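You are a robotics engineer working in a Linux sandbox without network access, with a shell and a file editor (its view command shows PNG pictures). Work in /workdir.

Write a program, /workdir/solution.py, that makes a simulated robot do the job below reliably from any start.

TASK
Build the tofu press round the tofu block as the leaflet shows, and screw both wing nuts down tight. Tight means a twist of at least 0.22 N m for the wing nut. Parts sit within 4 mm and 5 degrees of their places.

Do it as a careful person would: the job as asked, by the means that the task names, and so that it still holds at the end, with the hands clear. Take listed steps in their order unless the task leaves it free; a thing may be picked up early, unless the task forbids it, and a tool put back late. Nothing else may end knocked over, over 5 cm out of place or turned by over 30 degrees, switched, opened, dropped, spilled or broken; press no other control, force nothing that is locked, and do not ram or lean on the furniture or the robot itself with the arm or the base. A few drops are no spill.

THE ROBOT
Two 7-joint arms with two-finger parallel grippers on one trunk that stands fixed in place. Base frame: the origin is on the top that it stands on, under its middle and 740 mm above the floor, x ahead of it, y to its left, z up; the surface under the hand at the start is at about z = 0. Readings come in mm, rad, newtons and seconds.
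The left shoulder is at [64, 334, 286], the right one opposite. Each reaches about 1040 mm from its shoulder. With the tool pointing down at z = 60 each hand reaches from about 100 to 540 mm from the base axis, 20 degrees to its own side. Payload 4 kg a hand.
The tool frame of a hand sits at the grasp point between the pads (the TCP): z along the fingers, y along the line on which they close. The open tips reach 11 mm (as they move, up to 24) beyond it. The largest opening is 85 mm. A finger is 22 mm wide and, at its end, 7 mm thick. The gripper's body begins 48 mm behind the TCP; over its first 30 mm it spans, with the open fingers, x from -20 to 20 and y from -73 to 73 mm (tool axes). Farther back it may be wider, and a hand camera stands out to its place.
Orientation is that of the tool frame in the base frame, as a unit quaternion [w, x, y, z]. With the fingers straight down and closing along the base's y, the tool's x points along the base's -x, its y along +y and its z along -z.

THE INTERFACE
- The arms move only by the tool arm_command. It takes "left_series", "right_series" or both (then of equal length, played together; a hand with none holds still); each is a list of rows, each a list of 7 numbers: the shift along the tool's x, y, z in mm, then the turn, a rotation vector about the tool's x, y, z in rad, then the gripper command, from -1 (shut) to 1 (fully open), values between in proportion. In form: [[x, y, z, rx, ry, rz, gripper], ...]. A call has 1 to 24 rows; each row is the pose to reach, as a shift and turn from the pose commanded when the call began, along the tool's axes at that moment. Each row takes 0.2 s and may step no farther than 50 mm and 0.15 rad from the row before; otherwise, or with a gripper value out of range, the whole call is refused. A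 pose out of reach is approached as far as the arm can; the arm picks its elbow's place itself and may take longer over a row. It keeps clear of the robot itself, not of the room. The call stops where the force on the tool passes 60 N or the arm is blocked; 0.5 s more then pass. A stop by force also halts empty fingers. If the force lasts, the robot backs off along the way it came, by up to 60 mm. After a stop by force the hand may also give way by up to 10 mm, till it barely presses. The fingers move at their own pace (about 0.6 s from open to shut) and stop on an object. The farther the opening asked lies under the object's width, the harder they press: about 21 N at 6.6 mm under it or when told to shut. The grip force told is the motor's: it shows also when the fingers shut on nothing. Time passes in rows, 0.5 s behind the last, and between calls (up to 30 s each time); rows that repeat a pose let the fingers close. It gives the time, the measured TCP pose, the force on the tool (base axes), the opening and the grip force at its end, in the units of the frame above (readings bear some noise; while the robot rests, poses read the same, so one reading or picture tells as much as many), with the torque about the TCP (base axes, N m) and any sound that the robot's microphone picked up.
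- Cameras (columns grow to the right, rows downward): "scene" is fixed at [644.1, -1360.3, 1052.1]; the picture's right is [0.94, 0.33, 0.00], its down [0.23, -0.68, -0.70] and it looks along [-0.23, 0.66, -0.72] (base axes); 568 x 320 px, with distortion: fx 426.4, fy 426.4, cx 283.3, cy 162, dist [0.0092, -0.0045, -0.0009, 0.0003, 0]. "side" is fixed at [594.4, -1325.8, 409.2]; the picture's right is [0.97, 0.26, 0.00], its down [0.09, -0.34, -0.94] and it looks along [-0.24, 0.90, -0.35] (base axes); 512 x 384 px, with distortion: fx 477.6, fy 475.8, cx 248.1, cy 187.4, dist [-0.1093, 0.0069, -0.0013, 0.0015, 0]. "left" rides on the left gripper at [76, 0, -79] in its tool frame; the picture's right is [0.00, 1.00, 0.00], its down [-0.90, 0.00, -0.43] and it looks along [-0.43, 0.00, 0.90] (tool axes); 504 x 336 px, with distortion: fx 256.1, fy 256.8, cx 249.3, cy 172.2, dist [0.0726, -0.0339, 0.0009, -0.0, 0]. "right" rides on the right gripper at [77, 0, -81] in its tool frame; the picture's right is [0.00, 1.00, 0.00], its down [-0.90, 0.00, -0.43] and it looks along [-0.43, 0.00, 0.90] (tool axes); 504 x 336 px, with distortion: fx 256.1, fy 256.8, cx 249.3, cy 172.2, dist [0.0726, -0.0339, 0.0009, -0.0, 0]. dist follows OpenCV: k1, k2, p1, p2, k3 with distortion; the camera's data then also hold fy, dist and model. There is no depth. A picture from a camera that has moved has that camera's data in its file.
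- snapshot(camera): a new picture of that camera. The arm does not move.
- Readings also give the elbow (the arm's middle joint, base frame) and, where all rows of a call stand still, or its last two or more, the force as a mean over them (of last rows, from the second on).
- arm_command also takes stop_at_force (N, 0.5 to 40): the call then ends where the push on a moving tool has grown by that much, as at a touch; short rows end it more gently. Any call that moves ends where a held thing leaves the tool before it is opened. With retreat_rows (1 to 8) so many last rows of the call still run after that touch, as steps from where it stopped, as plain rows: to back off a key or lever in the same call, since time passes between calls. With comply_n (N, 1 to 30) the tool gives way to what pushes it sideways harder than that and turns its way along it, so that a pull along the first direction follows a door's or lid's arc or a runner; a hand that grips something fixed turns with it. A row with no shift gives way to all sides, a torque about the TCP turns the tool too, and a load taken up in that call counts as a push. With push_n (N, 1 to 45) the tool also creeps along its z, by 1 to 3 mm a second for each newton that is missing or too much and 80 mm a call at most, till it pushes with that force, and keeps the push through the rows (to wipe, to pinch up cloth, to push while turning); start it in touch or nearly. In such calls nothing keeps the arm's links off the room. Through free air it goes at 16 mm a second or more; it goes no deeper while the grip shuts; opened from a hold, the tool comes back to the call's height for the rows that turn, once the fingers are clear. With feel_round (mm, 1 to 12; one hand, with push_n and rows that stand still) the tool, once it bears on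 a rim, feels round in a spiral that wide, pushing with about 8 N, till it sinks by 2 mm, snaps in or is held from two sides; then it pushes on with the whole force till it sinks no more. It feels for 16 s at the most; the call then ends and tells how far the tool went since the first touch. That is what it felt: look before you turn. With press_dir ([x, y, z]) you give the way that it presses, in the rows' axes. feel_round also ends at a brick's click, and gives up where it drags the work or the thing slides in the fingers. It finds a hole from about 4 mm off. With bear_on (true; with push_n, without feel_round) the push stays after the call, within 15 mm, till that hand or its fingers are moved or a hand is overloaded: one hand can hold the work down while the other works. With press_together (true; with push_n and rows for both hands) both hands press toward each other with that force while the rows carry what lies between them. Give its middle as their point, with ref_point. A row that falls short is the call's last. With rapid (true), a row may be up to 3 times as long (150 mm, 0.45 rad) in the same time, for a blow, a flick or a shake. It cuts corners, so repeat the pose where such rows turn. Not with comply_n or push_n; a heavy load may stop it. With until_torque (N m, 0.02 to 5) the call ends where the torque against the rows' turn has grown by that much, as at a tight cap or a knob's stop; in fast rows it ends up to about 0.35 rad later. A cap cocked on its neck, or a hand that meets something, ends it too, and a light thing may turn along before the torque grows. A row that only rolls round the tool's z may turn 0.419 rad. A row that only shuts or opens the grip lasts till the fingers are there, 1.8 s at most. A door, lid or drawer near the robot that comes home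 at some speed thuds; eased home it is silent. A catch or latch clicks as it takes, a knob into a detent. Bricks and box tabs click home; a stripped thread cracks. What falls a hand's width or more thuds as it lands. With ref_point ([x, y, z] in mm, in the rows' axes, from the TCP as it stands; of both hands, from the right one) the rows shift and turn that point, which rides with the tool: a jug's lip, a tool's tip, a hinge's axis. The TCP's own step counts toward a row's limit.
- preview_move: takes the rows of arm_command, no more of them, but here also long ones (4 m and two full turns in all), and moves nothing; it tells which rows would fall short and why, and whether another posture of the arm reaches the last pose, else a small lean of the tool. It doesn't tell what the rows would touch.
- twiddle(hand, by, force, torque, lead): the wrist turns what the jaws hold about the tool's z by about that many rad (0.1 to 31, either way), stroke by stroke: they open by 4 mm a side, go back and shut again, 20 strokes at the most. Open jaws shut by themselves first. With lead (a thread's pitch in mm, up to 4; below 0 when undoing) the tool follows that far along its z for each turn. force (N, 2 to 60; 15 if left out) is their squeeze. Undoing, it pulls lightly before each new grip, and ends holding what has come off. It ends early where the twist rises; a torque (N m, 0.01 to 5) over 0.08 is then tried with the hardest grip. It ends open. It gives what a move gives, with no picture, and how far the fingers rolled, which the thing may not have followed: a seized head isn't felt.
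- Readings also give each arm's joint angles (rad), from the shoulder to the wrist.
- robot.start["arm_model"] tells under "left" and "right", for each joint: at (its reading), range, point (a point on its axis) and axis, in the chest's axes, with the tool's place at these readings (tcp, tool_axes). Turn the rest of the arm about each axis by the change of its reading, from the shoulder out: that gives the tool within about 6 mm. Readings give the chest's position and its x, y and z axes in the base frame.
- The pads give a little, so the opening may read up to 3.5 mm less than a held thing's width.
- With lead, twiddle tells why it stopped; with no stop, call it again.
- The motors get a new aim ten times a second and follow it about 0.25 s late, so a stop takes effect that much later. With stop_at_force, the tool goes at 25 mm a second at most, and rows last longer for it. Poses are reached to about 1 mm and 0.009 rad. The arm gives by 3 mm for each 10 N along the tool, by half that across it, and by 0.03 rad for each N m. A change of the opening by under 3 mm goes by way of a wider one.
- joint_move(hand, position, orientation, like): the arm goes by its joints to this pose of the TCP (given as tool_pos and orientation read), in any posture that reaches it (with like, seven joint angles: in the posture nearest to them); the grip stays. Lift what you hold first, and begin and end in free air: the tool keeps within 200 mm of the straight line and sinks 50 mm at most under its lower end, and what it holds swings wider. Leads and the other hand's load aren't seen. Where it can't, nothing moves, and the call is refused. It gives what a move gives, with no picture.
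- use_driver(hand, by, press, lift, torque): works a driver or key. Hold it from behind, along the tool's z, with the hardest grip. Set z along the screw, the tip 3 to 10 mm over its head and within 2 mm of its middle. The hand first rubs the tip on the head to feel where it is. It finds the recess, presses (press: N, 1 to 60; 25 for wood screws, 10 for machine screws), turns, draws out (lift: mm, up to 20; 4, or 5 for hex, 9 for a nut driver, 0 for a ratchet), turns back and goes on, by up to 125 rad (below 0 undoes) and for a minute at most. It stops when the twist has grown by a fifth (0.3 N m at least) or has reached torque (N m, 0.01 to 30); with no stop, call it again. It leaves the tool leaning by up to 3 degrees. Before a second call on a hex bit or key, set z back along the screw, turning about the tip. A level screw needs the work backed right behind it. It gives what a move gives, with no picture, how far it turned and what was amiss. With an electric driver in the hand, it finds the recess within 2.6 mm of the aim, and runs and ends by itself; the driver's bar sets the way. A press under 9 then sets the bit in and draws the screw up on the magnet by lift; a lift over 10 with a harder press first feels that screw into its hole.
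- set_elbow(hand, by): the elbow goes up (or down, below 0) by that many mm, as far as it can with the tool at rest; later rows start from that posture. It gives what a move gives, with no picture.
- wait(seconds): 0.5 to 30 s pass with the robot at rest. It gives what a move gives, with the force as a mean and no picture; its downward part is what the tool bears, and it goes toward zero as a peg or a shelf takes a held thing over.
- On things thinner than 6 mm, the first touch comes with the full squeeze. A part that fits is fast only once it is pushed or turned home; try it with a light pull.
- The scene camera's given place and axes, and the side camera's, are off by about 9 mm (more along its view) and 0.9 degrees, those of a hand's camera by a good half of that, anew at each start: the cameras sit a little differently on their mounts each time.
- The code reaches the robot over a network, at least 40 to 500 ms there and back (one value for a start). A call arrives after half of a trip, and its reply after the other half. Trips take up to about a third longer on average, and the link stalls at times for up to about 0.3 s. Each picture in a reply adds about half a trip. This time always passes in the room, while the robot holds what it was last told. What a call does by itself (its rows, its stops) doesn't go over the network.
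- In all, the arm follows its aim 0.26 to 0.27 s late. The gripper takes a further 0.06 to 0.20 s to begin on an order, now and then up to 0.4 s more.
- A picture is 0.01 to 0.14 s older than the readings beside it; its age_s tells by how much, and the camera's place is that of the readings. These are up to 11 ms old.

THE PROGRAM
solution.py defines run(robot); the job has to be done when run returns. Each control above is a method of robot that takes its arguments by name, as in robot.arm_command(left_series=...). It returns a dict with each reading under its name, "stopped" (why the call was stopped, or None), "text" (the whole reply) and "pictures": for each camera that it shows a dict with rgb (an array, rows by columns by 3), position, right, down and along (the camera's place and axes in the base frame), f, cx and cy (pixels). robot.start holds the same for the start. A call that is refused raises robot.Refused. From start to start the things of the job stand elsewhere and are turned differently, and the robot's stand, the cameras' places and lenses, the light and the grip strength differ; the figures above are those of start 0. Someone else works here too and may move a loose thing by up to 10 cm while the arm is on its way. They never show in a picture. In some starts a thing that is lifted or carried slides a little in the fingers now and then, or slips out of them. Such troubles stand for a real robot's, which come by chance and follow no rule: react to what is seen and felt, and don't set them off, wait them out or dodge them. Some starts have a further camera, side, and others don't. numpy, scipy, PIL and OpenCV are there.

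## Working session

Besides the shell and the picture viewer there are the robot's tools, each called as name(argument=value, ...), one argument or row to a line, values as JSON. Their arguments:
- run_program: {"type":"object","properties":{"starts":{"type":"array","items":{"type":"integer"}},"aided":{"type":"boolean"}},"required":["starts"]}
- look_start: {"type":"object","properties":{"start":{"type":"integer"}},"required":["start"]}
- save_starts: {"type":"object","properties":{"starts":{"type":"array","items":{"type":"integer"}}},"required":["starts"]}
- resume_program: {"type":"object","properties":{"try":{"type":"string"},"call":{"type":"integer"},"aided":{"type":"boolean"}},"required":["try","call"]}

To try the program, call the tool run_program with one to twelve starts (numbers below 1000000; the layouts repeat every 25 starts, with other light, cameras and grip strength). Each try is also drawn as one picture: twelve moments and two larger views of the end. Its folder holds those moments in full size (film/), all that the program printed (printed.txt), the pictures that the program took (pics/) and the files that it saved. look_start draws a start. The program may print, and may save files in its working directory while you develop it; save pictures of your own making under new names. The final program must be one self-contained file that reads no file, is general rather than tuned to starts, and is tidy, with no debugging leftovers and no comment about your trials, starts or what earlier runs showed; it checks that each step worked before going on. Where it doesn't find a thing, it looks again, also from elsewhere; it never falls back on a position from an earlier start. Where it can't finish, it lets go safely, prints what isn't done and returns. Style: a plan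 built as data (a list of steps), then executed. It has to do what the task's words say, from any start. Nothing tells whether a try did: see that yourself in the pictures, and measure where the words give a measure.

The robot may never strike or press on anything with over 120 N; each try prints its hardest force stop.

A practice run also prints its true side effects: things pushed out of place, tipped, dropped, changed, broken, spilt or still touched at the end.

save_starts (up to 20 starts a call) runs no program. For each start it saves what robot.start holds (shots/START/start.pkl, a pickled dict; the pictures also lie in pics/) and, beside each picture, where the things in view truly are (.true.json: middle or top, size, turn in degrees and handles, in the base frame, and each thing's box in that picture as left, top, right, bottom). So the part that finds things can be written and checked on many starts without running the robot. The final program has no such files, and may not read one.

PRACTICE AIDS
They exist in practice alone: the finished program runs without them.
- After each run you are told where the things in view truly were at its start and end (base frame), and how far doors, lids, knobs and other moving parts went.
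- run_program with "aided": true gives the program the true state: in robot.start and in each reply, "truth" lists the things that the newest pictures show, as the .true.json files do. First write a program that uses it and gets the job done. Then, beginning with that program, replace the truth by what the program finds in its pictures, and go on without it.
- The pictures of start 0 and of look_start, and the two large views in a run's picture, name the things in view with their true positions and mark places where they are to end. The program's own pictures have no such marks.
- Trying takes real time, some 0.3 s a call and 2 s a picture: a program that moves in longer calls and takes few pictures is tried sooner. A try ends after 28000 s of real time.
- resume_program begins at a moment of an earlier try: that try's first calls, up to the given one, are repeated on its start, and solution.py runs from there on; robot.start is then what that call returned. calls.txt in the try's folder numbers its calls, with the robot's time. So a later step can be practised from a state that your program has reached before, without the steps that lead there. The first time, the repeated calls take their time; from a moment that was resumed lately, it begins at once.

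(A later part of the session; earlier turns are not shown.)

```bash
cd /workdir && cat src/c_finding.py src/d_arm.py src/e_room.py
```

```text
# ----------------------------------------------------------------- finding

# The tones of each stuff against the table top, and their spread.
DARK_WOOD = ((0.66, 0.21, -0.45), (0.13, 0.13, 0.5))
PALE_WOOD = ((0.55, 0.31, 0.0), (0.1, 0.09, 0.45))
ANY_WOOD = ((0.62, 0.27, -0.25), (0.15, 0.17, 0.7))
CURD = ((0.37, 0.07, 0.4), (0.07, 0.05, 0.35))
WHITE = ((0.37, 0.03, 0.2), (0.09, 0.07, 0.5))
GLAZE = ((0.19, -0.1, 0.0), (0.07, 0.055, 0.5))
NOT_TABLE, METAL = "not table", "metal"
CELL = 4.0

Patch = namedtuple("Patch", "stuff z points weight")


def patch(stuff, z, length, width, x=0.0, y=0.0, weight=1.0):
    """A level rectangle that should show a stuff or, with a weight below zero, should not."""
    axes = [np.linspace(middle - size / 2, middle + size / 2, int(size / 2) + 2) for middle, size in ((x, length), (y, width))]
    return [Patch(stuff, z, np.array(list(product(*axes))), weight)]


def border(stuff, z, length, width, weight=-1.0, breadth=8):
    sides = [(length, breadth, 0, width / 2), (breadth, width, length / 2, 0)]
    return [patch(stuff, z, a, b, way * x, way * y, weight / 4)[0] for a, b, x, y in sides for way in (-1, 1)]


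LOOKS = {
    BASE: patch(DARK_WOOD, 16, 225, 120) + border(DARK_WOOD, 16, 275, 170),
    STAND: patch(ANY_WOOD, 50, 100, 150, weight=0.5) + border(WHITE, 16, 174, 174, 0.3, 4)
    + border(NOT_TABLE, 16, 168, 168, 0.7) + border(NOT_TABLE, 16, 215, 215, -0.8),
    LEAFLET: [patch(NOT_TABLE, z, 24, 4, way * x, z / 1.97 - 96.5, sign / 4)[0]
              for z, way, (x, sign) in product((45, 130), (-1, 1), ((192, 1), (228, -1)))]
    + patch(WHITE, 45, 60, 20, -8, -74, 0.3) + patch(ANY_WOOD, 45, 105, 20, 102, -74, 0.4)
    + patch(NOT_TABLE, 0, 400, 16, y=-110, weight=-0.4),
    BAR: patch(DARK_WOOD, 12, 222, 20) + border(DARK_WOOD, 12, 262, 60),
    LID: patch(DARK_WOOD, 36, 62, 14, weight=0.5) + border(PALE_WOOD, 10, 96, 46, 0.6, 4) + border(ANY_WOOD, 10, 135, 90, -0.9),
    DRAIN: patch(PALE_WOOD, 12, 98, 47) + border(ANY_WOOD, 12, 135, 85),
    TOFU: patch(CURD, 36, 92, 42) + border(CURD, 36, 130, 80),
    SAUCER: border(GLAZE, 6, 135, 82, 1.5) + border(GLAZE, 6, 175, 125, -0.7),
    NUT: patch(METAL, 9, 12, 12, weight=0.7) + patch(METAL, 15, 2, 8, y=17, weight=0.25)
    + patch(METAL, 15, 2, 8, y=-17, weight=0.25) + border(METAL, 9, 50, 70, -0.8),
}


def likeness(picture, stuff):
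    """Per pixel, from 0 to 1, how much it looks like a stuff."""
    if stuff == NOT_TABLE:
        return 1 - picture.tabletop
    if stuff == METAL:
        redder, _, brighter = picture.tones.transpose(2, 0, 1)
        around = cv2.medianBlur(np.clip(64 * brighter + 128, 0, 255).astype(np.uint8), 51) / np.float32(64) - 2
        return np.clip(np.abs(brighter - around) / 0.35 + redder / 0.3 - 0.1, 0, 1) * (redder < 0.48)
    return 1 / (1 + (norm((picture.tones - np.float32(stuff[0])) / np.float32(stuff[1])) / 1.5) ** 4)


def plan_view(pictures, masks, stuff, grid):
    """At each point of a grid, from -0.5 to 0.5, how much the pictures show a stuff there."""
    total, weights = 0, 0.05
    for picture, mask in zip(pictures, masks):
        pixels = picture.project(grid)
        weight = sample(mask, pixels, cv2.INTER_NEAREST) * (700 / norm(grid - picture.pose[:3, 3])) ** 3
        total, weights = total + weight * (sample(likeness(picture, stuff), pixels) - 0.5), weights + weight
    return np.float32(total / weights)


def grid_round(centre, radius, cell=CELL):
    steps = np.arange(-radius, radius + 1, cell)
    return np.stack(np.meshgrid(centre[0] + steps, centre[1] + steps, 0.0), -1)[:, :, 0]


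def candidates(pictures, model, others, centre, radius):
    """Rough poses, best first, at which the pictures show the colours of a model."""
    grid, looks = grid_round(centre, radius), LOOKS[model]
    masks = [picture.unblocked & (sum(picture.covered(body.pose, body.model.boxes, 2) for body in others) == 0)
             for picture in pictures]
    layers = {(stuff, z): plan_view(pictures, masks, stuff, grid + (0, 0, z)) for stuff, z in {p[:2] for p in looks}}
    half = int(max(norm(p.points).max() for p in looks) / CELL) + 1
    yaws = np.arange(0, 2 if model is LEAFLET else 1, 1 / 30) * np.pi
    scores = np.zeros((len(yaws), *grid.shape[:2]), np.float32)
    for (score, yaw), (key, layer) in product(zip(scores, yaws), layers.items()):
        kernel = np.zeros((2 * half + 1, 2 * half + 1), np.float32)
        for points, weight in (p[2:] for p in looks if p[:2] == key):
            columns, rows = np.rint(points @ frame(yaw=yaw)[:2, :2].T / CELL).astype(int).T + half
            np.add.at(kernel, (rows, columns), weight / len(points))
        score += cv2.filter2D(layer, -1, kernel, borderType=cv2.BORDER_CONSTANT)
    best = scores.max(0)
    enough = max(0.3, 0.7 * best.max())
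    while best.max() > enough:
        row, column = np.unravel_index(best.argmax(), best.shape)
        yield best.max(), frame(*grid[row, column], yaws[scores[:, row, column].argmax()])
        best[norm(grid - grid[row, column]) < 30] = 0


def settle(pictures, body, others):
    """Bring a roughly placed body to where its edges show. Tells how well they do."""
    def clarity(picture):
        return len(picture.edges_of(body, others)[0]) / norm(picture.pose[:3, 3] - body.pose[:3, 3])

    known = pictures[0].mount.known
    views = sorted(pictures, key=clarity)[-3 if known else -1:]
    snap(views, body, others, 10 if known and body.model is not LEAFLET else 25, 0.4 if body.model is NUT else 0.1)
    height = body.pose[2, 3]
    fit(views, [body], others, ON_TABLE if known else UNSURE_VIEW)
    seen = support(views, body, others)
    if not known:
        body.move(frame(*body.pose[:2, 3], height, yaw_of(body.pose)))
    return seen


def find(pictures, model, others, centre, radius):
    """The body that the pictures show within a radius of a point, or None."""
    found = []
    for (score, pose), _ in zip(candidates(pictures, model, others, centre, radius), range(3)):
        on_saucer = any(other.model is SAUCER and apart(other.pose, pose) < 45 for other in others)
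        for quarter in range(4 if model is STAND else 1):
            body = Body(model, pose @ frame(z=4 * on_saucer, yaw=quarter * np.pi / 2))
            if model is STAND:
                body.load = [Body(board, body.pose @ slot) for board, slot in STAND_SLOTS]
            seen = settle(pictures, body, others) if len(model.edges) else 0.9
            DEBUG.append((round(float(score), 2), round(float(seen), 2), body.pose))  #D
            if seen > 0.5 and seen + score > (1.55 if model is NUT else 1.3):
                found.append((seen + score, body))
    return max(found, key=lambda entry: entry[0])[1] if found else None


def best_fit(pictures, body, others, guesses, play, pivot=np.eye(4)):
    """Fit a body from several guesses, the likeliest first, and keep the best outcome. Tells how well that shows."""
    outcomes = []
    for guess in guesses:
        body.move(guess)
        fit(pictures, [body], others, play, pivot, reaches=(5, 3, 2, 1.5))
        outcomes.append((support(pictures, body, others) - 0.03 * bool(outcomes), body.pose))
        if outcomes[-1][0] > 0.95:
            break
    seen, pose = max(outcomes, key=lambda outcome: outcome[0])
    body.move(pose)
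    return seen


DEBUG = []  #D


# -------------------------------------------------------------------- arms

LINK_RADIUS = 52.0
GIVE = 0.3              # mm that the arm yields for each newton


class Chain:
    """The kinematics of one arm."""

    def __init__(self, model, chest):
        self.range = np.array(model["range"], float)
        self.points = apply(chest, model["point"])
        self.axes = np.array(model["axis"]) @ chest[:3, :3].T
        self.axes /= norm(self.axes)[:, None]
        self.tool = chest @ motion(model["tcp"], turn_of(np.array(model["tool_axes"]).T))
        self.points, self.axes, self.tool = self.forward(-np.array(model["at"]))
        self.shoulder = np.append(self.points[0, :2], self.points[1, 2])
        self.upper, self.lower, self.hand = np.diff([*self.points[(1, 3, 5), 2], self.tool[2, 3]])
        self.senses = np.where(np.arange(7) % 2, 1, np.sign(self.axes[:, 2]))

    def forward(self, angles):
        """A point on each joint, each joint's axis and the tool's pose."""
        rotation, shift, points, axes = np.eye(3), np.zeros(3), [], []
        for point, axis, angle in zip(self.points, self.axes, angles):
            points.append(rotation @ point + shift)
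            axes.append(rotation @ axis)
            rotation = rotation @ turn(axis * angle)
            shift = points[-1] - rotation @ point
        pose = np.eye(4)
        pose[:3, :3], pose[:3, 3] = rotation, shift
        return np.array(points), np.array(axes), pose @ self.tool

    def solve(self, pose, margin=0.05):
        """The joint angles that reach a pose with the elbow up, or None."""
        wrist = pose[:3, 3] - self.hand * pose[:3, 2] - self.shoulder
        span = norm(wrist)
        cosine = (span ** 2 - self.upper ** 2 - self.lower ** 2) / (2 * self.upper * self.lower)
        if not -0.9 < cosine < 0.965 or norm(wrist[:2]) < 120:
            return None
        heading, bend = np.arctan2(wrist[1], wrist[0]), np.arccos(cosine)
        lean = np.arccos(wrist[2] / span) - np.arctan2(self.lower * np.sin(bend), self.upper + self.lower * cosine)
        hand = (turn((0, 0, heading)) @ turn((0, lean + bend, 0))).T @ pose[:3, :3] @ self.tool[:3, :3].T
        angles = self.senses * (heading, lean, 0, bend, np.arctan2(hand[1, 2], hand[0, 2]),
                                np.arccos(np.clip(hand[2, 2], -1, 1)), np.arctan2(hand[2, 1], -hand[2, 0]))
        if angles[5] < 0.25 or abs(angles[4]) > 1.9:
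            return None
        free = [0, 1, 3, 4, 5, 6]
        for _ in range(2):
            points, axes, tool = self.forward(angles)
            slopes = np.hstack([np.cross(axes, tool[:3, 3] - points), axes]).T
            miss = np.append(pose[:3, 3] - tool[:3, 3], cv2.Rodrigues(pose[:3, :3] @ tool[:3, :3].T)[0])
            angles[free] += np.linalg.solve(slopes[:, free], miss)
        angles = wrap(angles)
        inside = (angles > self.range[:, 0] + margin) & (angles < self.range[:, 1] - margin)
        return angles if inside.all() else None


class Arm:
    """One arm: its readings, its plain moves, its fingers and its camera."""

    def __init__(self, robot, side):
        self.robot, self.side = robot, side
        chest = motion(robot.start["chest position"], turn_of(np.array(robot.start["chest axes"]).T))
        self.chain = Chain(robot.start["arm_model"][side], chest)
        self.mount = Mount()
        self.held = self.grip = None        # the body in the fingers, and its pose in the tool frame
        self.clasp = 0.0                    # the opening at which the fingers closed on it
        self.read(robot.start)
        self.aim, self.width = self.pose, FULL_OPENING
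        self.camera = inverse(self.pose) @ camera_pose(robot.start["pictures"][side])

    def read(self, reply):
        def reading(name):
            return np.array(reply[f"{self.side}_{name}"], float)

        self.pose = motion(reading("tool_pos"), Rotation.from_quat(np.roll(reading("orientation"), -1)).as_rotvec())
        self.angles, self.opening = reading("joint angles"), float(reading("opening"))
        self.force, self.moment = reading("contact_force"), reading("moment")
        self.stopped = reply["stopped"]
        if self.stopped and "as was asked" not in self.stopped and "amount asked" not in self.stopped or "sound" in reply["text"]:  #D
            note("  !!", self.stopped, [l for l in reply["text"].split("\n") if "sound" in l], self.force)  #D
        if self.held:
            self.held.pose = self.pose @ self.grip
            if self.opening < (self.clasp + self.width) / 2:
                name, self.held, self.aim = self.held.model.name, None, self.pose
                raise Trouble(f"the {name} slipped out of the fingers")

    def picture(self):
        data = self.robot.snapshot(camera=self.side)["pictures"][self.side]
        return Picture(data, self.mount, self.pose, self.opening)

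    def links(self, angles):
        """Spheres that stand for the links between shoulder and hand."""
        points, _, tool = self.chain.forward(angles)
        joints = [(2 * points[1] + points[3]) / 3, *points[3:6], apply(tool, (0, 0, -175))]
        centres = np.vstack([np.linspace(a, b, 5) for a, b in zip(joints, joints[1:])])
        return np.column_stack([centres, np.full(len(centres), LINK_RADIUS)])

    def spheres(self, angles, spacing=16.0):
        """Spheres that stand for the links, the hand and what it holds."""
        tool = self.chain.forward(angles)[2]
        parts = [self.links(angles), placed(tool, hand_spheres(round(self.opening), spacing))]
        if self.held:
            parts.append(placed(tool @ self.grip, self.held.model.spheres(spacing)))
        return np.vstack(parts)

    def play(self, poses, **options):
        """Run one call through tool poses. Tells whether it ran to its end."""
        steps = [inverse(self.aim) @ pose for pose in poses]
        grip = float(np.clip(2 * self.width / FULL_OPENING - 1, -1, 1))
        rows = [[*step[:3, 3].tolist(), *turn_of(step).tolist(), grip] for step in steps]
        self.read(self.robot.arm_command(**{f"{self.side}_series": rows}, **options))
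        if not self.stopped:
            crept = self.pose[2, 3] - GIVE * self.force[2] - poses[-1][2, 3]
            self.aim = raised(poses[-1], crept if "push_n" in options else 0)
        elif "row's line" in str(self.stopped):
            way = [between(a, b, share) for a, b in zip([self.aim, *poses], poses) for share in np.linspace(0, 1, 30)]
            self.aim = min(way, key=lambda pose: distance(pose, self.pose))
        else:
            self.aim = self.pose
        if distance(self.aim, self.pose) > 6:
            self.aim = self.pose
        return not self.stopped

    def line(self, goal, stride=20.0, **options):
        """Move straight to a pose, by at most `stride` a row."""
        step = inverse(self.aim) @ goal
        count = int(max(norm(step[:3, 3]) / stride, norm(turn_of(step)) / 0.1)) + 1
        poses = [between(self.aim, goal, k / count) for k in range(1, count + 1)]
        return all(self.play(poses[k:k + 24], **options) for k in range(0, count, 24))

    def press(self, poses, force, **options):
        """Go through poses while pushing straight down."""
        return self.play(poses, push_n=force, press_dir=(-self.aim[2, :3]).tolist(), **options)

    def fingers(self, width):
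        self.width = width
        self.play([self.aim] * 2)

    def roll(self, angle, **options):
        """Turn about the tool's own axis."""
        count = min(24, int(abs(angle) / 0.15) + 1)
        return self.play([self.aim @ frame(yaw=angle * (row + 1) / count) for row in range(count)], **options)

    def swing(self, angles):
        """Go by the joints to a posture."""
        goal = self.chain.forward(angles)[2]
        orientation = np.roll(Rotation.from_matrix(goal[:3, :3]).as_quat(), 1)
        try:
            self.read(self.robot.joint_move(hand=self.side, position=goal[:3, 3].tolist(),
                                            orientation=orientation.tolist(), like=angles.tolist()))
        except self.robot.Refused as refusal:
            raise Trouble(f"the {self.side} arm refused a move: {refusal}") from refusal
        self.aim = self.pose if self.stopped else goal
        if self.stopped:
            raise Trouble(f"the {self.side} arm was stopped: {self.stopped}")


# ------------------------------------------------------------ moving about

PASSING_GAP = 16.0
CRUISE = ROD_TOP + 22       # what travels stays above this height
PARKED = (0.05, 0, 0.45, 0, 0.5)      # the five middle joints of an arm that stands aside


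class Room:
    """What stands on and round the table, and moves of the arms that keep clear of it."""

    def __init__(self, robot):
        self.robot = robot
        self.arms = [Arm(robot, side) for side in ("right", "left")]
        self.homes = {arm: arm.pose for arm in self.arms}
        self.parked = set()
        self.things = []
        self.table = Body(TABLE, frame())
        self.fixtures = [Body(TRUNK, frame())] + [Body(PEDESTAL, frame(*arm.chain.shoulder[:2])) for arm in self.arms]
        self.walls = []

    def other(self, arm):
        return self.arms[1 - self.arms.index(arm)]

    def obstacles(self, *but):
        return [body for body in self.things + self.fixtures + self.walls if body not in but]

    def free(self, arm, start, end, own_gap=PASSING_GAP):
        """Whether the arm can go by its joints from one posture to another, `own_gap` clear of the robot's body."""
        other = self.other(arm)
        beside = other.spheres(other.angles, 45.0)
        obstacles = self.obstacles(arm.held, *self.fixtures) + [self.table]
        count = int(np.abs((end - start) * (750, 750, 400, 450, 350, 380, 130)).sum() / 28) + 1
        for share in sorted(np.linspace(0, 1, count), key=lambda s: (s * 4.0001) % 1):
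            spheres = arm.spheres(start + share * (end - start))
            if clearance(spheres, obstacles, PASSING_GAP) < PASSING_GAP:
                return False
            if clearance(spheres, self.fixtures, own_gap) < own_gap:
                return False
            few = np.vstack([spheres[:20], spheres[20::9]])
            if (cdist(few[:, :3], beside[:, :3]) - few[:, 3:] - beside[:, 3]).min() < 1.5 * own_gap + 10:
                return False
        return True

    @staticmethod
    def lifted(arm, pose, angles, level):
        """The pose and posture straight above a pose, as near to a level as the arm reaches."""
        for height in np.arange(level - pose[2, 3], 1, -15.0):
            higher = arm.chain.solve(raised(pose, height))
            if higher is not None and abs(higher[6] - angles[6]) < 1.5:
                return raised(pose, height), higher
        return pose, angles

    def route(self, arm, start, angles, goal):
        """The lowest way to a goal: a pose to rise to, and the postures to go through before sinking."""
        end = arm.chain.solve(goal)
        if end is None:
            return None
        hang = max(pose[2, 3] - arm.spheres(posture)[:, 2].min() for pose, posture in ((start, angles), (goal, end)))
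        levels = np.arange(np.clip(min(start[2, 3], goal[2, 3]), CRUISE + hang, 420), 430, 30)
        for gap, level in product((PASSING_GAP, 3.0), levels):
            top, first = self.lifted(arm, start, angles, level)
            last = self.lifted(arm, goal, end, level)[1]
            if not (self.free(arm, first, first, gap) and self.free(arm, last, last, gap)):
                continue
            if self.free(arm, first, last, gap):
                return top, [last]
            via = arm.chain.forward((first + last) / 2)[2]
            outward = via[:2, 3] - arm.chain.shoulder[:2]
            via[:3, 3] = *(via[:2, 3] - outward * (1 - np.clip(norm(outward), 330, 480) / norm(outward))), level + 30
            middle = arm.chain.solve(via)
            if middle is not None and self.free(arm, first, middle, gap) and self.free(arm, middle, last, gap):
                return top, [middle, last]
        return None

    @staticmethod
    def swing(arm, end):
        """Go by the joints, in pieces that keep the tool near a straight line."""
        start = arm.angles
        path = np.array([arm.chain.forward(angles)[2][:3, 3] for angles in np.linspace(start, end, 7)])
        if norm(path - np.linspace(path[0], path[-1], 7)).max() > 90 or path[:, 2].min() < path[::6, 2].min() - 25:
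            Room.swing(arm, (start + end) / 2)
            Room.swing(arm, end)
        else:
            arm.swing(end)

    @staticmethod
    def adjust(arm, goal):
        """Make a small move in free air by the joints, which leaves no doubt about the pose commanded."""
        angles = arm.chain.solve(goal, 0.01)
        if angles is None or np.abs(angles - arm.angles).max() > 1:
            arm.line(goal)
        else:
            arm.swing(angles)

    def travel(self, arm, goal, way=None):
        """Take the tool to a goal: up, across and down."""
        self.park(self.other(arm))
        way = way or self.route(arm, arm.pose, arm.angles, goal)
        if way is None:
            raise Trouble(f"the {arm.side} arm has no free way")
        self.parked.discard(arm)
        if way[0][2, 3] > arm.pose[2, 3] + 1 and not arm.line(way[0]):
            raise Trouble(f"the {arm.side} arm was stopped: {arm.stopped}")
        for angles in way[1]:
            self.swing(arm, angles)
        if arm.aim[2, 3] > goal[2, 3] + 1 and not arm.line(goal, stop_at_force=8):
            stopped = arm.stopped
            arm.line(raised(arm.pose, 25))
            raise Trouble(f"the {arm.side} hand met something on its way down: {stopped}")

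    def park(self, arm):
        """Raise an arm over its own foot, out of the other's way."""
        if arm in self.parked:
            return
        outward = self.homes[arm][:2, 3] - arm.chain.shoulder[:2]
        heading = arm.chain.senses[0] * np.arctan2(outward[1], outward[0])
        levels = np.arange(arm.pose[2, 3], max(arm.pose[2, 3], 420) + 1, 40)
        for swerve, level in product((0, -0.4, 0.4, -0.8, 0.8), levels):
            top, first = self.lifted(arm, arm.pose, arm.angles, level)
            end = np.array([heading + swerve, *PARKED, np.clip(first[6], -2, 2)])
            for middle in ([], [np.append(first[0], end[1:])], [np.append(end[0], first[1:])]):
                postures = [first, *middle, end]
                if all(self.free(arm, a, b, 3.0) for a, b in zip(postures, postures[1:])):
                    arm.line(top)
                    for angles in postures[1:]:
                        self.swing(arm, angles)
                    self.parked.add(arm)
                    return
        raise Trouble(f"the {arm.side} arm has no free way to stand aside")

    def look(self, arm, target, reach, heading=None, tilt=0.35):
        """Take a picture of a point from a distance, with the camera on the side `heading` if it can be."""
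        self.park(self.other(arm))
        target, choices = np.array(target, float), []
        sight = arm.camera[:3, :3] @ turn((0.13, 0, 0))[:, 2]
        for yaw, lean, back in product(np.arange(-6, 6) * np.pi / 6, (0, -0.3, 0.3, -0.6, 0.65), (1, 1.3, 1.7)):
            pose = frame(yaw=(heading or 0) + yaw) @ FINGERS_DOWN @ motion(rotation=(0, tilt + lean, 0))
            eye = target - pose[:3, :3] @ sight * reach * back
            pose[:3, 3] = eye - pose[:3, :3] @ arm.camera[:3, 3]
            cost = 5 * abs(lean) + 6 * (back - 1)
            angles = arm.chain.solve(pose, 0.12)
            if angles is not None:
                cost += 0.3 * np.abs(angles - arm.angles).max() if heading is None else 1.5 * abs(yaw)
                choices.append((cost, eye, pose, angles))
        for _, eye, pose, angles in sorted(choices, key=lambda choice: choice[0]):
            screens = [body for body in self.obstacles() if body.model.height > 200]
            if any(hidden(target[None], eye, body.pose, body.model.boxes).any() for body in screens):
                continue
            if clearance(placed(pose, hand_spheres(FULL_OPENING, 16.0)), self.obstacles(), PASSING_GAP) < PASSING_GAP:
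                continue
            way = self.free(arm, angles, angles) and self.route(arm, arm.pose, arm.angles, pose)
            if way:
                self.travel(arm, pose, way)
                return arm.picture()
        raise Trouble(f"the {arm.side} camera cannot get a view of {np.round(target)}")
```

```bash
cd /workdir && cat src/f_grasps.py src/g_surveyor.py
```

```text
# ------------------------------------------------------------------ grasps

Hold = namedtuple("Hold", "width floor offset span squeeze yaw")
Grasp = namedtuple("Grasp", "cost arm hold tool goal")

# Per part: the width held, the lowest the tips go, where along it they sit and how far from there they
# may, how far under the width the fingers are told to shut, and the turn of the hand against the part.
HOLDS = {
    DRAIN: [Hold(57, 3, 0, 24, 12, 0)],
    TOFU: [Hold(52, 8, 0, 18, 4, 0)],
    LONG: [Hold(12, 59.5, -9, 18, 12, 0)],
    SHORT: [Hold(12, 54, 0, 18, 12, 0)],
    LID: [Hold(22, 18, 0, 18, 12, 0), Hold(72, 18, 0, 0, 12, np.pi / 2)],
    BAR: [Hold(30, 2.5, 0, 42, 12, 0)],
    NUT: [Hold(46, 6, 0, 0, 12, 0), Hold(18, 3, 0, 0, 12, np.pi / 2)],
}
FINGER_ROOM = 10        # the fingers come and go this much wider than the part
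LEANS = (0, -0.12, 0.12, -0.18, 0.18, -0.26, 0.26)      # of the hand, sideways; for nuts and what lies far out
HOVER = 45.0
AMPLE_GAP, LEAST_GAP = 7.0, 1.5


@lru_cache(None)
def tools_on(model, leans):
    """The ways to set the tool on a part, plainest first: (cost, hold, pose in the part's frame)."""
    ways = []
    for hold, flip, tilt, lean in product(HOLDS[model], (0, np.pi), np.arange(-5, 6) * 0.13, leans):
        for offset in (0,) if lean else np.arange(-hold.span, hold.span + 1, 6):
            height = hold.floor + 11 * abs(np.sin(tilt)) + abs(lean) * hold.width / 2
            tips = frame(hold.offset + offset + 7 * np.tan(tilt), 0, height)
            tool = frame(yaw=hold.yaw + flip) @ tips @ FINGERS_DOWN @ motion(rotation=(lean, tilt, 0))
            cost = 4 * abs(tilt) + abs(offset) / 8 + 40 * abs(lean) + 2 * hold.yaw
            ways.append((cost, hold, tool @ frame(z=-tip_reach(hold.width))))
    return sorted(ways, key=lambda way: way[0])


def hand_gap(room, arm, body, hold, pose, rise):
    """The gap round a hand that comes down to a pose from `rise` above; below zero if it cannot."""
    postures = [arm.chain.solve(raised(pose, height), 0.1) for height in (0, rise)]
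    if any(angles is None for angles in postures) or abs(postures[0][6] - postures[1][6]) > 1.5:
        return -1
    obstacles = room.obstacles(body)
    tall = [other for other in obstacles if other.model.height > 200]
    opening = hold.width + FINGER_ROOM
    swept = [placed(raised(pose, height), hand_spheres(opening, 16.0)) for height in (0, 40, 80)]
    gap = clearance(np.vstack([*swept, arm.links(postures[0])]), tall, 3 * AMPLE_GAP)
    return clearance(placed(pose, hand_spheres(opening, 6.0)), [b for b in obstacles if b not in tall], gap / 3)


def best_grasp(room, body, goals, rise, limit=np.inf, leans=None):
    """The plainest grasp with room to take a part from where it is to one of the goals, or None."""
    best, leans = None, leans or LEANS[:3 if body.model is NUT else 1]
    for (cost, hold, tool), arm in product(tools_on(body.model, leans), room.arms):
        cost += 0 if arm.mount.known else 2
        cost += sum(8 for other, pose in room.thwarted if other is arm and distance(pose, body.pose @ tool) < 20)
        if cost >= (best.cost if best else limit):
            continue
        here = hand_gap(room, arm, body, hold, body.pose @ tool, HOVER)
        for goal in goals if here > LEAST_GAP else ():
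            there = hand_gap(room, arm, body, hold, goal @ tool, rise)
            if there > LEAST_GAP:
                roll = abs(arm.chain.solve(goal @ tool)[6] - arm.chain.solve(body.pose @ tool)[6])
                total = cost + 14 * (1 / here + 1 / there - 2 / AMPLE_GAP) + 0.05 * roll
                if not best or total < best.cost:
                    best = Grasp(total, arm, hold, tool, goal)
    return best


def relay_grasp(room, body, goals, rise):
    """A grasp that takes a part to a free spot on the table from which a plain grasp gets it to a goal, or None."""
    spots = sorted(room.spots, key=lambda spot: norm(spot - goals[0][:3, 3]) + 0.5 * norm(spot - body.pose[:3, 3]))
    poses = (frame(*spot, yaw_of(body.pose) + yaw) for spot in spots for yaw in np.arange(4) * np.pi / 4)
    start, stops = body.pose, []
    for pose in poses:
        if len(stops) < 16 and clearance(placed(pose, body.model.spheres(16.0)), room.obstacles(body), 40) >= 40:
            body.pose = pose
            if best_grasp(room, body, goals, rise, 3.5):
                stops += [pose, pose @ frame(yaw=np.pi)]
    body.pose = start
    return best_grasp(room, body, stops, HOVER, leans=LEANS)


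# --------------------------------------------------------------- surveying

NUDGED = (2, 2, 1e-3, 1e-6, 1e-6, 0.02)
ANY_WAY = (8, 8, 8, 0.15, 0.05, 0.05)
LOOSE_THINGS = (BAR, LID, TOFU, DRAIN, SAUCER, NUT, NUT)
CLOSE_LOOK = 230.0
CLEARLY = 0.62          # so much of a body's edges has to show


class Surveyor(Room):
    """Finds out where things are, and finds them again when they have moved."""

    def __init__(self, robot):
        super().__init__(robot)
        self.base = self.stand = None
        self.spots = []                     # points well inside the table's edges

    def panorama(self, arm, middle):
        """Pictures all round from high over the table."""
        self.park(self.other(arm))
        outward = middle[:2] - arm.chain.shoulder[:2]
        spot = arm.chain.shoulder[:2] + outward / norm(outward) * np.clip(norm(outward) - 60, 320, 450)
        angles = arm.chain.solve(frame(*spot, 410, np.arctan2(outward[1], outward[0]) + np.pi / 2) @ FINGERS_DOWN)
        pictures = []
        for roll in np.linspace(1, -1, 4) * np.copysign(2.4, arm.angles[6]):
            posture = np.append(angles[:6], roll)
            if self.free(arm, arm.angles, posture):
                self.parked.discard(arm)
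                self.swing(arm, posture)
                pictures.append(arm.picture())
        return pictures

    def add(self, pictures, model, centre, radius=650):
        body = find(pictures, model, self.obstacles(), centre, radius) if pictures else None
        if body:
            self.things += [body, *body.load]
        note(" found", model.name, body and show(body.pose), [d[:2] for d in DEBUG]); DEBUG.clear()  #D
        return body

    def measure_table(self, pictures, leaflet):
        """Find how far the table goes, and keep the arms from going beyond its back and its ends."""
        grid = grid_round((0, 0), 900, 20)
        bare = plan_view(pictures, [picture.unblocked for picture in pictures], NOT_TABLE, apply(self.base.pose, grid))
        cells = grid[cv2.erode(np.uint8(bare < -0.3), np.ones((3, 3), np.uint8)) > 0]
        cells = np.vstack([cells, apply(inverse(self.base.pose) @ leaflet.pose, LEAFLET.corners[::2])])
        shoulders = apply(inverse(self.base.pose), [arm.chain.shoulder for arm in self.arms])
        for yaw in (-np.pi / 2, 0, np.pi / 2):
            outward = frame(yaw=yaw)[:3, 1]
            edge = max((cells @ outward).max() + 20, (shoulders @ outward).max() + 75)
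            self.walls.append(Body(WALL, self.base.pose @ frame(*outward * edge, yaw)))
            note(" wall", edge)  #D
        inside = ((grid >= cells.min(0) + 80) & (grid <= cells.max(0) - 80))[..., :2].all(2)
        self.spots = apply(self.base.pose, grid[::2, ::2][inside[::2, ::2]])

    def survey(self, _):
        """Find the base, the stand and the leaflet from on high, then the loose things from closer by."""
        middle = np.mean([pose[:3, 3] for pose in self.homes.values()], 0)
        for arm in self.arms:
            arm.line(self.lifted(arm, arm.pose, arm.angles, 340)[0])
        for share, arm in product((0, 0.6), self.arms):
            self.things, self.walls, arm.mount = [], [], Mount()
            pictures = self.panorama(arm, middle + share * (self.homes[arm][:3, 3] - middle))
            self.base, self.stand = (self.add(pictures, model, middle) for model in (BASE, STAND))
            if self.base and self.stand:
                calibrate(pictures, [self.base, self.stand], self.obstacles())
                leaflet = self.add(pictures, LEAFLET, middle)
                if leaflet:
                    break
            arm.mount = Mount()
        else:
            raise Trouble("the base, the stand and the leaflet are not all in sight")
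        if (inverse(self.base.pose) @ leaflet.pose)[1, 3] < 0:
            self.base.move(self.base.pose @ frame(yaw=np.pi))
        self.measure_table(pictures + [Picture(self.robot.start["pictures"]["scene"], Mount())], leaflet)
        pictures = self.learn_mount(arm, pictures)
        for model in LOOSE_THINGS:
            if not self.add(pictures, model, self.base.pose[:3, 3]) and model is not SAUCER:
                self.search(model, self.base.pose[:3, 3])

    def learn_mount(self, arm, pictures=()):
        """Find where an arm's camera truly sits, from views of the base and the stand. Gives the pictures."""
        towards = self.stand.pose[:3, 3] - self.base.pose[:3, 3]
        heading = np.arctan2(towards[1], towards[0])
        views = ((-0.25, 300, -0.5, 0.1), (0.7, 330, 0, 0.45), (-0.15, 330, 0.5, 0.3), (0.6, 290, 1, 0.1))
        pictures = list(pictures)
        for share, reach, side, tilt in views:
            target = self.base.pose[:3, 3] + share * towards + (0, 0, 20)
            pictures.append(self.look(arm, target, reach, heading + side * np.pi, tilt))
        calibrate(pictures, [self.base, self.stand], self.obstacles())
        note(" mount", arm.side, show(arm.mount.correction), show(self.base.pose), support(pictures, self.base, self.obstacles()))  #D
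        if support(pictures, self.base, self.obstacles()) < CLEARLY:
            arm.mount = Mount()
            raise Trouble(f"the pictures of the {arm.side} camera do not agree")
        return pictures

    def search(self, model, centre):
        """Look over the table, outward from a point and from changing sides, till a thing shows."""
        spots = sorted(self.spots, key=lambda spot: norm(spot - centre))
        targets = []
        for spot in spots:
            if all(norm(spot - target) > 270 for target in targets):
                targets.append(spot)
        for turned, target in product((0, 2.1), targets):
            arm = min(self.arms, key=lambda arm: norm(arm.chain.shoulder - target) - 250 * arm.mount.known)
            if not arm.mount.known:
                self.learn_mount(arm)
            inward = self.base.pose[:3, 3] - target
            try:
                picture = self.look(arm, target, 340, np.arctan2(inward[1], inward[0]) + turned)
            except Trouble:
                continue
            body = self.add([picture], model, target, 330)
            if body:
                return body
        return None

    def follow(self, picture, body):
        """Bring a body's pose up to date from a picture. Tells whether it shows there."""
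        others, last = self.obstacles(body, *body.load), body.pose
        fit([picture], [body], others, NUDGED)
        seen, near = support([picture], body, others), body.pose
        if seen < 0.75:
            snap([picture], body, others, 15, 0.1)
            fit([picture], [body], others)
            if support([picture], body, others) < seen + 0.1:
                body.move(near)
            seen = support([picture], body, others)
        note("  follow", body.model.name, show(inverse(last) @ body.pose)[[0, 1, 5]], round(seen, 2))  #D
        if seen < 0.55:
            body.move(last)
        return seen >= 0.55

    def recognise(self, picture, body):
        """Find a body in a picture, where it was or wherever near there it has been put."""
        others = self.obstacles(body, *body.load)
        found = body.model in LOOKS and find([picture], body.model, others, body.pose[:3, 3], 260)
        note("  recognise", body.model.name, found and show(inverse(body.pose) @ found.pose), [d[:2] for d in DEBUG]); DEBUG.clear()  #D
        if found:
            flipped = body.model is not STAND and abs(yaw_of(inverse(body.pose) @ found.pose)) > np.pi / 2
            body.move(found.pose @ frame(yaw=np.pi * flipped))
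            return True
        last = body.pose
        guesses = [last @ motion((0, 0, z), (roll, 0, 0)) for z, roll in product((0, 6), (0, -0.15, 0.15, -0.3, 0.3))]
        if best_fit([picture], body, others, guesses[:1], ON_TABLE) > 0.75:
            return True
        if best_fit([picture], body, others, guesses, ANY_WAY) > 0.75:
            return True
        body.move(last)
        return False

    def locate(self, arm, body):
        """Look closely at a thing, from other sides if need be. Gives the picture that shows it."""
        for heading, reach in ((None, 1), (yaw_of(body.pose) + 2.1, 1.2), (yaw_of(body.pose) - 1, 1.4)):
            picture = self.look(arm, body.middle(), reach * CLOSE_LOOK, heading)
            if body in self.stand.load and not self.follow(picture, self.stand):
                self.recognise(picture, self.stand)
            if self.recognise(picture, body):
                return picture
        if body.model in LOOSE_THINGS:
            self.things.remove(body)
            self.search(body.model, body.pose[:3, 3])
        raise Trouble(f"the {body.model.name} is not where it was")
```

```bash
cd /workdir && cat src/h_builder.py src/i_plan.py
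```

```text
# ---------------------------------------------------------------- building

IN_HAND = (0.25, 0.3, 3, 0.002, 0.03, 0.002)
TOUCH = 4.0
NUDGES = np.array([(0, 0), (1, 0.5), (-1, -0.5), (0, 1.1), (0, -1.1), (-1, 0.5), (1, -0.5)])
# A long board's leading outer corner against its seat: ahead, outward, up, roll, pitch, and the rows to get there.
CORNER_FIRST = ((-4, 0.5, 26, 0.16, 0.06, 3), (-4, 0, 10, 0.16, 0.06, 2), (-4, -1.2, 8, 0.16, 0.06, 1),
                (-4, -1.2, 2.5, 0.16, 0.06, 3), (-4, 1.6, 2, 0.16, 0.06, 3), (-4, 1, 2, 0, 0.06, 3),
                (2.2, 0.3, 2, 0, 0.06, 3), (2.2, 0, 1.5, 0, 0, 4))
THREAD_START, PITCH = 137.5, 1.25
FORK, FORK_OPEN = 22, 58    # openings at which the fingers drive a nut's wings, and pass them
STROKE, WOUND_BACK = np.pi + 0.6, 2.4
TIGHT = 0.38                # N m; well over what is asked, for the noise in the readings


class Builder(Surveyor):
    """The skills that put the press together."""

    def __init__(self, robot):
        super().__init__(robot)
        self.thwarted = []                  # grasps that did not work: (arm, tool pose)
        self.origin = self.first_grip = None    # where the held part came from, and how it was held then

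    def take(self, body, plan):
        """Pick a part up with the grasp that `plan` gives for where it lies."""
        grasp = plan()
        arm = grasp.arm if grasp else max(self.arms, key=lambda arm: arm.mount.known)
        if not arm.mount.known:
            self.learn_mount(arm)
        far = self.locate(arm, body)
        grasp = plan()
        if not grasp or grasp.arm is not arm:
            raise Trouble(f"the {arm.side} hand has no room to take the {body.model.name}")
        note(" grasp", arm.side, round(grasp.cost, 1), round(np.degrees(np.arccos(-grasp.tool[2, 2]))), grasp.hold.width)  #D
        arm.fingers(grasp.hold.width + FINGER_ROOM)
        self.thwarted.append((arm, body.pose @ grasp.tool))
        self.travel(arm, raised(body.pose @ grasp.tool, HOVER))
        near, expected = arm.picture(), body.pose
        fit([far, near], [body], self.obstacles())
        note(" near", show(inverse(expected) @ body.pose)[[0, 1, 5]], round(support([near], body, self.obstacles()), 2))  #D
        if support([near], body, self.obstacles()) < 0.55:
            body.pose = expected
            raise Trouble(f"the {body.model.name} has been moved")
        if not arm.line(body.pose @ grasp.tool, 5, stop_at_force=TOUCH) or distance(arm.pose, body.pose @ grasp.tool) > 3:
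            raise Trouble(f"the fingers did not get down beside the {body.model.name}")
        arm.fingers(max(0, grasp.hold.width - grasp.hold.squeeze))
        note(" shut", arm.opening, arm.force)  #D
        if not (grasp.hold.width + arm.width) / 2 < arm.opening < grasp.hold.width + 3 + 25 * abs(grasp.tool[2, 1]):
            arm.fingers(grasp.hold.width + FINGER_ROOM)
            raise Trouble(f"the fingers did not close on the {body.model.name}")
        self.thwarted.pop()
        if body in self.stand.load:
            self.stand.load.remove(body)
        self.origin, self.first_grip = body.pose, centred(inverse(arm.pose) @ body.pose, inverse(grasp.tool))
        arm.held, arm.grip, arm.clasp = body, self.first_grip, arm.opening
        arm.picture()  #D
        arm.line(raised(arm.aim, HOVER), 8)
        return grasp

    def check_grip(self, arm):
        """See, against two backgrounds, how far the held part has slid and swung in the fingers. Gives a picture."""
        body, here, hand = arm.held, arm.aim, hand_spheres(round(arm.opening), 16.0)
        sides = [raised(here @ frame(x), 15) for x in (-8, 8)]
        arm.line(max(sides, key=lambda pose: clearance(placed(pose, hand), self.obstacles(body), 30)))
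        aside = arm.picture()
        arm.line(here)
        picture = arm.picture()
        aside.given, aside.tool = picture.given, picture.tool
        body.pose = expected = arm.pose @ self.first_grip
        unmoved = support([aside, picture], body, [])
        pads = frame(*apply(arm.pose, (0, 0, 12)), np.arctan2(-arm.pose[0, 1], arm.pose[1, 1]))
        guesses = [pads @ motion((0, 0, -slide), (0, pitch, 0)) @ inverse(pads) @ expected
                   for pitch, slide in product((0, -0.04, 0.04, -0.1, 0.1), (0, 3, 6, 10))]
        seen = best_fit([aside, picture], body, [], guesses, IN_HAND, inverse(expected) @ pads)
        note(" slip", show(inverse(expected) @ body.pose), round(unmoved, 2), round(seen, 2), arm.opening)  #D
        if seen < unmoved + 0.04:
            body.pose = expected
        arm.grip = inverse(arm.pose) @ body.pose
        return picture

    def let_go(self, arm):
        body, arm.held = arm.held, None
        arm.fingers(min(FULL_OPENING, arm.opening + FINGER_ROOM))
        arm.line(raised(arm.aim, HOVER), 8)
        return body

    def put_down(self, arm, place):
        """Set the held part down outside the press."""
        self.travel(arm, tool_for(arm, place, z=HOVER))
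        self.check_grip(arm)
        if not lower_in(arm, place, 10 if arm.held.model in (LONG, SHORT) else 0, 1.5):
            arm.line(tool_for(arm, place), 3, stop_at_force=TOUCH)
        self.let_go(arm).pose = place

    def next_part(self, model):
        """The loose part of a kind that lies nearest to the press."""
        loose = [body for body in self.things if body.model is model and body not in self.base.load]
        if not loose and model in LOOSE_THINGS:
            loose = list(filter(None, [self.search(model, self.base.pose[:3, 3])]))
        if not loose:
            raise Trouble(f"no {model.name} is to be seen")
        return min(loose, key=lambda body: apart(body.pose, self.base.pose))

    def fit_part(self, step):
        """Take a part to its seat, let it go and see that it sits there."""
        body = self.next_part(step.model)
        turns = np.arange(12) * np.pi / 6 if body.model is NUT else (0, np.pi)
        goals = [self.base.pose @ step.seat @ frame(yaw=yaw) for yaw in turns]
        rise = max(step.hover + 15, HOVER)
        if not best_grasp(self, body, goals, rise):
            grasp = self.take(body, lambda: relay_grasp(self, body, goals, rise))
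            self.put_down(grasp.arm, grasp.goal)
        grasp = self.take(body, lambda: best_grasp(self, body, goals, rise))
        arm, seat = grasp.arm, step.seat @ inverse(goals[0]) @ grasp.goal
        self.travel(arm, tool_for(arm, self.base.pose @ seat, z=step.hover))
        for spread in (1, 1, 2):
            if not self.follow(self.check_grip(arm), self.base):
                self.put_down(arm, self.origin)
                self.locate(arm, self.base)
                raise Trouble("the press has been moved")
            place = self.base.pose @ seat
            self.adjust(arm, tool_for(arm, place, z=step.hover))
            if step.insert(arm, place, step.entry, spread * step.play, seat):
                break
            arm.line(raised(arm.aim, step.hover - proud(arm, place)), 4)
        else:
            raise Trouble(f"the {body.model.name} does not go in")
        self.let_go(arm).pose = place
        self.check_seat(arm, body, seat)
        self.base.load.append(body)

    def check_seat(self, arm, body, seat):
        for heading in (None, yaw_of(self.base.pose) - 1, yaw_of(self.base.pose) - 2.2):
            picture = self.look(arm, body.middle(), CLOSE_LOOK, heading)
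            self.follow(picture, self.base)
            seen = best_fit([picture], body, self.obstacles(), [self.base.pose @ seat], ON_TABLE)
            miss = inverse(self.base.pose @ seat) @ body.pose
            note(" set", show(miss)[[0, 1, 5]], round(seen, 2))  #D
            if seen > CLEARLY and norm(miss[:3, 3]) < 2.8 and (body.model is NUT or abs(yaw_of(miss)) < 0.045):
                return
            body.pose = self.base.pose @ seat
        raise Trouble(f"the {body.model.name} does not sit in its place")

    def fork_for(self, nut):
        """An arm that can spin its fingers round a nut, and its most upright pose there with the wrist wound back."""
        choices = []
        for arm, lean, swerve in product(self.arms, np.arange(0, 0.3, 0.03), (0, -1.5, 1.5, np.pi)):
            outward = nut.pose[:3, 3] - arm.chain.shoulder
            heading = np.arctan2(outward[1], outward[0])
            tips = frame(*nut.pose[:3, 3] + (0, 0, 7), heading + swerve) @ motion(rotation=(0, -lean, 0))
            pose = tips @ FINGERS_DOWN @ frame(z=-tip_reach(FORK), yaw=swerve + np.pi / 2)
            angles = arm.chain.solve(pose)
            if angles is not None:
                choices.append((lean + 0.1 * (not arm.mount.known), arm, pose @ frame(yaw=angles[6] - WOUND_BACK)))
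        obstacles = [body for body in self.obstacles() if body is not self.base and body not in self.base.load]
        for _, arm, pose in sorted(choices, key=lambda choice: choice[0]):
            swept = [placed(pose @ frame(yaw=roll), hand_spheres(FORK_OPEN, 16.0)) for roll in np.arange(0, 5, 0.4)]
            if arm.chain.solve(raised(pose, 30)) is not None and clearance(np.vstack(swept), obstacles, 12) >= 12:
                return arm, pose
        raise Trouble("no hand has room to turn the wing nut")

    def screw_down(self, step):
        """Spin a nut down its rod with the fingers astride its hub, then pull it tight."""
        nut = min(self.base.load, key=lambda part: apart(part.pose, self.base.pose @ step.seat))
        arm = self.fork_for(nut)[0]
        if not arm.mount.known:
            self.learn_mount(arm)
        self.follow(self.look(arm, nut.middle(), CLOSE_LOOK), self.base)
        nut.pose = frame(*(self.base.pose @ step.seat)[:2, 3], nut.pose[2, 3], yaw_of(nut.pose))
        arm, fork = self.fork_for(nut)
        roll = (yaw_of(fork) - yaw_of(nut.pose) - np.pi / 2) % np.pi
        note(" fork", arm.side, np.degrees(np.arccos(-fork[2, 2])).round(), roll)  #D
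        arm.fingers(FORK_OPEN)
        self.travel(arm, raised(fork @ frame(yaw=roll), 30))
        if not arm.line(fork @ frame(yaw=roll), 4, stop_at_force=TOUCH):
            raise Trouble("the fingers did not get down beside the wing nut")
        for _ in range(24):
            arm.fingers(FORK)
            if arm.opening > FORK + 8:
                roll = (roll + np.pi / 2) % np.pi
            elif drive(arm, fork):
                break
            else:
                sunk = min(PITCH / 2, nut.pose[2, 3] - BAR_TOP)
                roll, fork, nut.pose = 0, raised(fork, -sunk), raised(nut.pose, -sunk)
            arm.fingers(FORK_OPEN)
            arm.roll(roll - rolled(arm, fork))
            arm.line(fork @ frame(yaw=roll))
        else:
            raise Trouble("the wing nut does not come tight")
        note(" tight after", _, arm.moment)  #D
        wings = yaw_of(inverse(self.base.pose) @ arm.pose) + np.pi / 2 + 0.7
        arm.roll(-0.5)
        arm.fingers(FORK_OPEN)
        arm.line(raised(arm.aim, 30), 8)
        self.check_seat(arm, nut, step.seat @ frame(yaw=wings))

    def back_off(self):
        """Put back whatever a hand holds, and lift the hands clear."""
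        for arm in self.arms:
            if arm.held:
                try:
                    self.put_down(arm, self.origin)
                except Trouble:
                    if arm.held:
                        arm.line(raised(arm.aim, -arm.held.pose[2, 3]), 5, stop_at_force=TOUCH)
                        self.let_go(arm)
            elif arm.pose[2, 3] < CRUISE + HOVER:
                arm.line(self.lifted(arm, arm.pose, arm.angles, arm.pose[2, 3] + HOVER)[0], 8)

    def stand_clear(self, _):
        for arm in self.arms:
            self.park(arm)


def centred(grip, planned):
    """A part's pose in the tool frame after the pads have squared and centred it."""
    miss = grip @ inverse(planned)
    return motion(miss[:3, 3] * (1, 0, 1), turn_of(miss) * (0, 1, 0)) @ planned


def tool_for(arm, place, x=0.0, y=0.0, z=0.0):
    """The tool's pose that puts the held part at an offset from a place."""
    return place @ frame(x, y, z) @ inverse(arm.grip)


def proud(arm, place):
    return (arm.pose @ arm.grip)[2, 3] - place[2, 3]


def state(word, arm, place):  #D
    note("  " + word, show(inverse(place) @ arm.pose @ arm.grip), arm.force, str(arm.stopped)[30:40])  #D
def lower_in(arm, place, entry, play, seat=None):
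    """Lower the held part; where it meets a rim at the height `entry`, lift it and try a little to the side."""
    if not arm.line(tool_for(arm, place, z=entry + 4), 4, stop_at_force=3) and proud(arm, place) > entry + 5:
        state("early", arm, place)  #D
        return False
    for x, y in play * NUDGES:
        arm.line(tool_for(arm, place, x, y, entry + 4), stop_at_force=TOUCH)
        arm.line(tool_for(arm, place, x, y, max(entry - 6, -3)), 1, stop_at_force=2.5)
        if 1.5 < proud(arm, place) < entry - 3:
            arm.line(tool_for(arm, place, x / 2, y / 2, -3), 3, stop_at_force=6)
        state("peck", arm, place)  #D
        if proud(arm, place) < (np.clip(entry / 2, 2.5, 5) if entry else 4):
            return True
        arm.line(tool_for(arm, place, x, y, entry + 4), 4)
    return False


def rolled(arm, fork):
    return (yaw_of(inverse(fork) @ arm.aim) + 0.5) % (2 * np.pi) - 0.5


def drive(arm, fork):
    """Turn a nut through one stroke, and on in small steps once it bites. Tells whether it is tight."""
    for _ in range(4):
        if arm.roll(STROKE - rolled(arm, fork), until_torque=0.15):
            note("  stroke", arm.angles.round(2), arm.force, arm.moment)  #D
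            break
        twists = [arm.moment[2]]
        while rolled(arm, fork) < STROKE + 0.8 and (len(twists) < 5 or np.mean(twists[-3:]) > 0.06):
            arm.play([arm.aim @ frame(yaw=0.04)] * 3)
            twists.append(arm.moment[2])
            if min(twists[-2:]) > TIGHT:
                note("  twists", twists, arm.force, arm.opening)  #D
                return True
        note("  false stop", twists)  #D
    return False


def slot_in(arm, place, entry, play, seat):
    """Set one corner of a long board into its groove, slide it to the walls and lower the rest."""
    ahead, outward = np.sign(seat[0, 0]), np.sign(seat[1, 1] * seat[1, 3])
    corner = motion((82 * ahead, 6 * outward, 0))
    poses = [arm.aim]
    for x, y, z, roll, pitch, rows in CORNER_FIRST:
        lean = motion((ahead * x, outward * y, z), (0, ahead * pitch, 0)) @ motion(rotation=(-outward * roll, 0, 0))
        goal = tool_for(arm, place @ corner @ lean @ inverse(corner))
        poses += [between(poses[-1], goal, (row + 1) / rows) for row in range(rows)]
    arm.play(poses[1:] + [tool_for(arm, place, ahead * play, 0, 0.5)], stop_at_force=10)
    state("in", arm, place)  #D
    arm.press([arm.aim] * 6, 6)
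    state("pushed", arm, place)  #D
    return proud(arm, place) < entry / 2 and norm(turn_of(inverse(place) @ arm.held.pose)) < 0.05


# -------------------------------------------------------------------- plan

# For a part: its seat in the base's frame, how far above that it meets what guides it, how far above
# it is held for a last look, how far aside it tries again, and the way it is put in.
Step = namedtuple("Step", "title skill model seat entry hover play insert", defaults=(None,) * 5 + (lower_in,))
ACROSS = np.pi / 2
ATTEMPTS = 7

PLAN = [
    Step("find the parts", Builder.survey),
    Step("set the drain board on the dowels", Builder.fit_part, DRAIN, frame(z=22), 9, 30, 1.5),
    Step("lay the tofu on the drain board", Builder.fit_part, TOFU, frame(z=38), 0, 25, 0),
    Step("stand the far long board in its groove", Builder.fit_part, LONG, frame(0, 36, 16), 6, 45, 0.7, slot_in),
    Step("stand the near long board in its groove", Builder.fit_part, LONG, frame(0, -36, 16), 6, 45, 0.7, slot_in),
    Step("slot the first short board over them", Builder.fit_part, SHORT, frame(61, 0, 22, ACROSS), 34, 84, 0.8),
    Step("slot the second short board over them", Builder.fit_part, SHORT, frame(-61, 0, 22, ACROSS), 34, 84, 0.8),
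    Step("lay the lid on the tofu", Builder.fit_part, LID, frame(z=74), 16, 40, 1.0),
    Step("slide the cross bar over the rods", Builder.fit_part, BAR, frame(z=114), 28, 52, 1.8),
    Step("put the first wing nut on its rod", Builder.fit_part, NUT, frame(ROD_X, 0, THREAD_START), 4.5, 30, 1.2),
    Step("screw the first wing nut down tight", Builder.screw_down, NUT, frame(ROD_X, 0, BAR_TOP)),
    Step("put the second wing nut on its rod", Builder.fit_part, NUT, frame(-ROD_X, 0, THREAD_START), 4.5, 30, 1.2),
    Step("screw the second wing nut down tight", Builder.screw_down, NUT, frame(-ROD_X, 0, BAR_TOP)),
    Step("take the hands away", Builder.stand_clear),
]


def carry_out(builder, step):
    """Do a step, starting it afresh when something goes wrong. Tells whether it got done."""
    for _ in range(ATTEMPTS):
        note(step.title)  #D
        try:
            step.skill(builder, step)
            return True
        except (Trouble, builder.robot.Refused) as trouble:
            note("TROUBLE", trouble)  #D
            print(f"{step.title}: {trouble}")
            builder.back_off()
    return False


def run(robot):
    builder = Builder(robot)
    for index, step in enumerate(PLAN):
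        if not carry_out(builder, step):
            print("Not done:", "; ".join(left.title for left in PLAN[index:]))
            return
    print("The press is built and both wing nuts are tight.")
```

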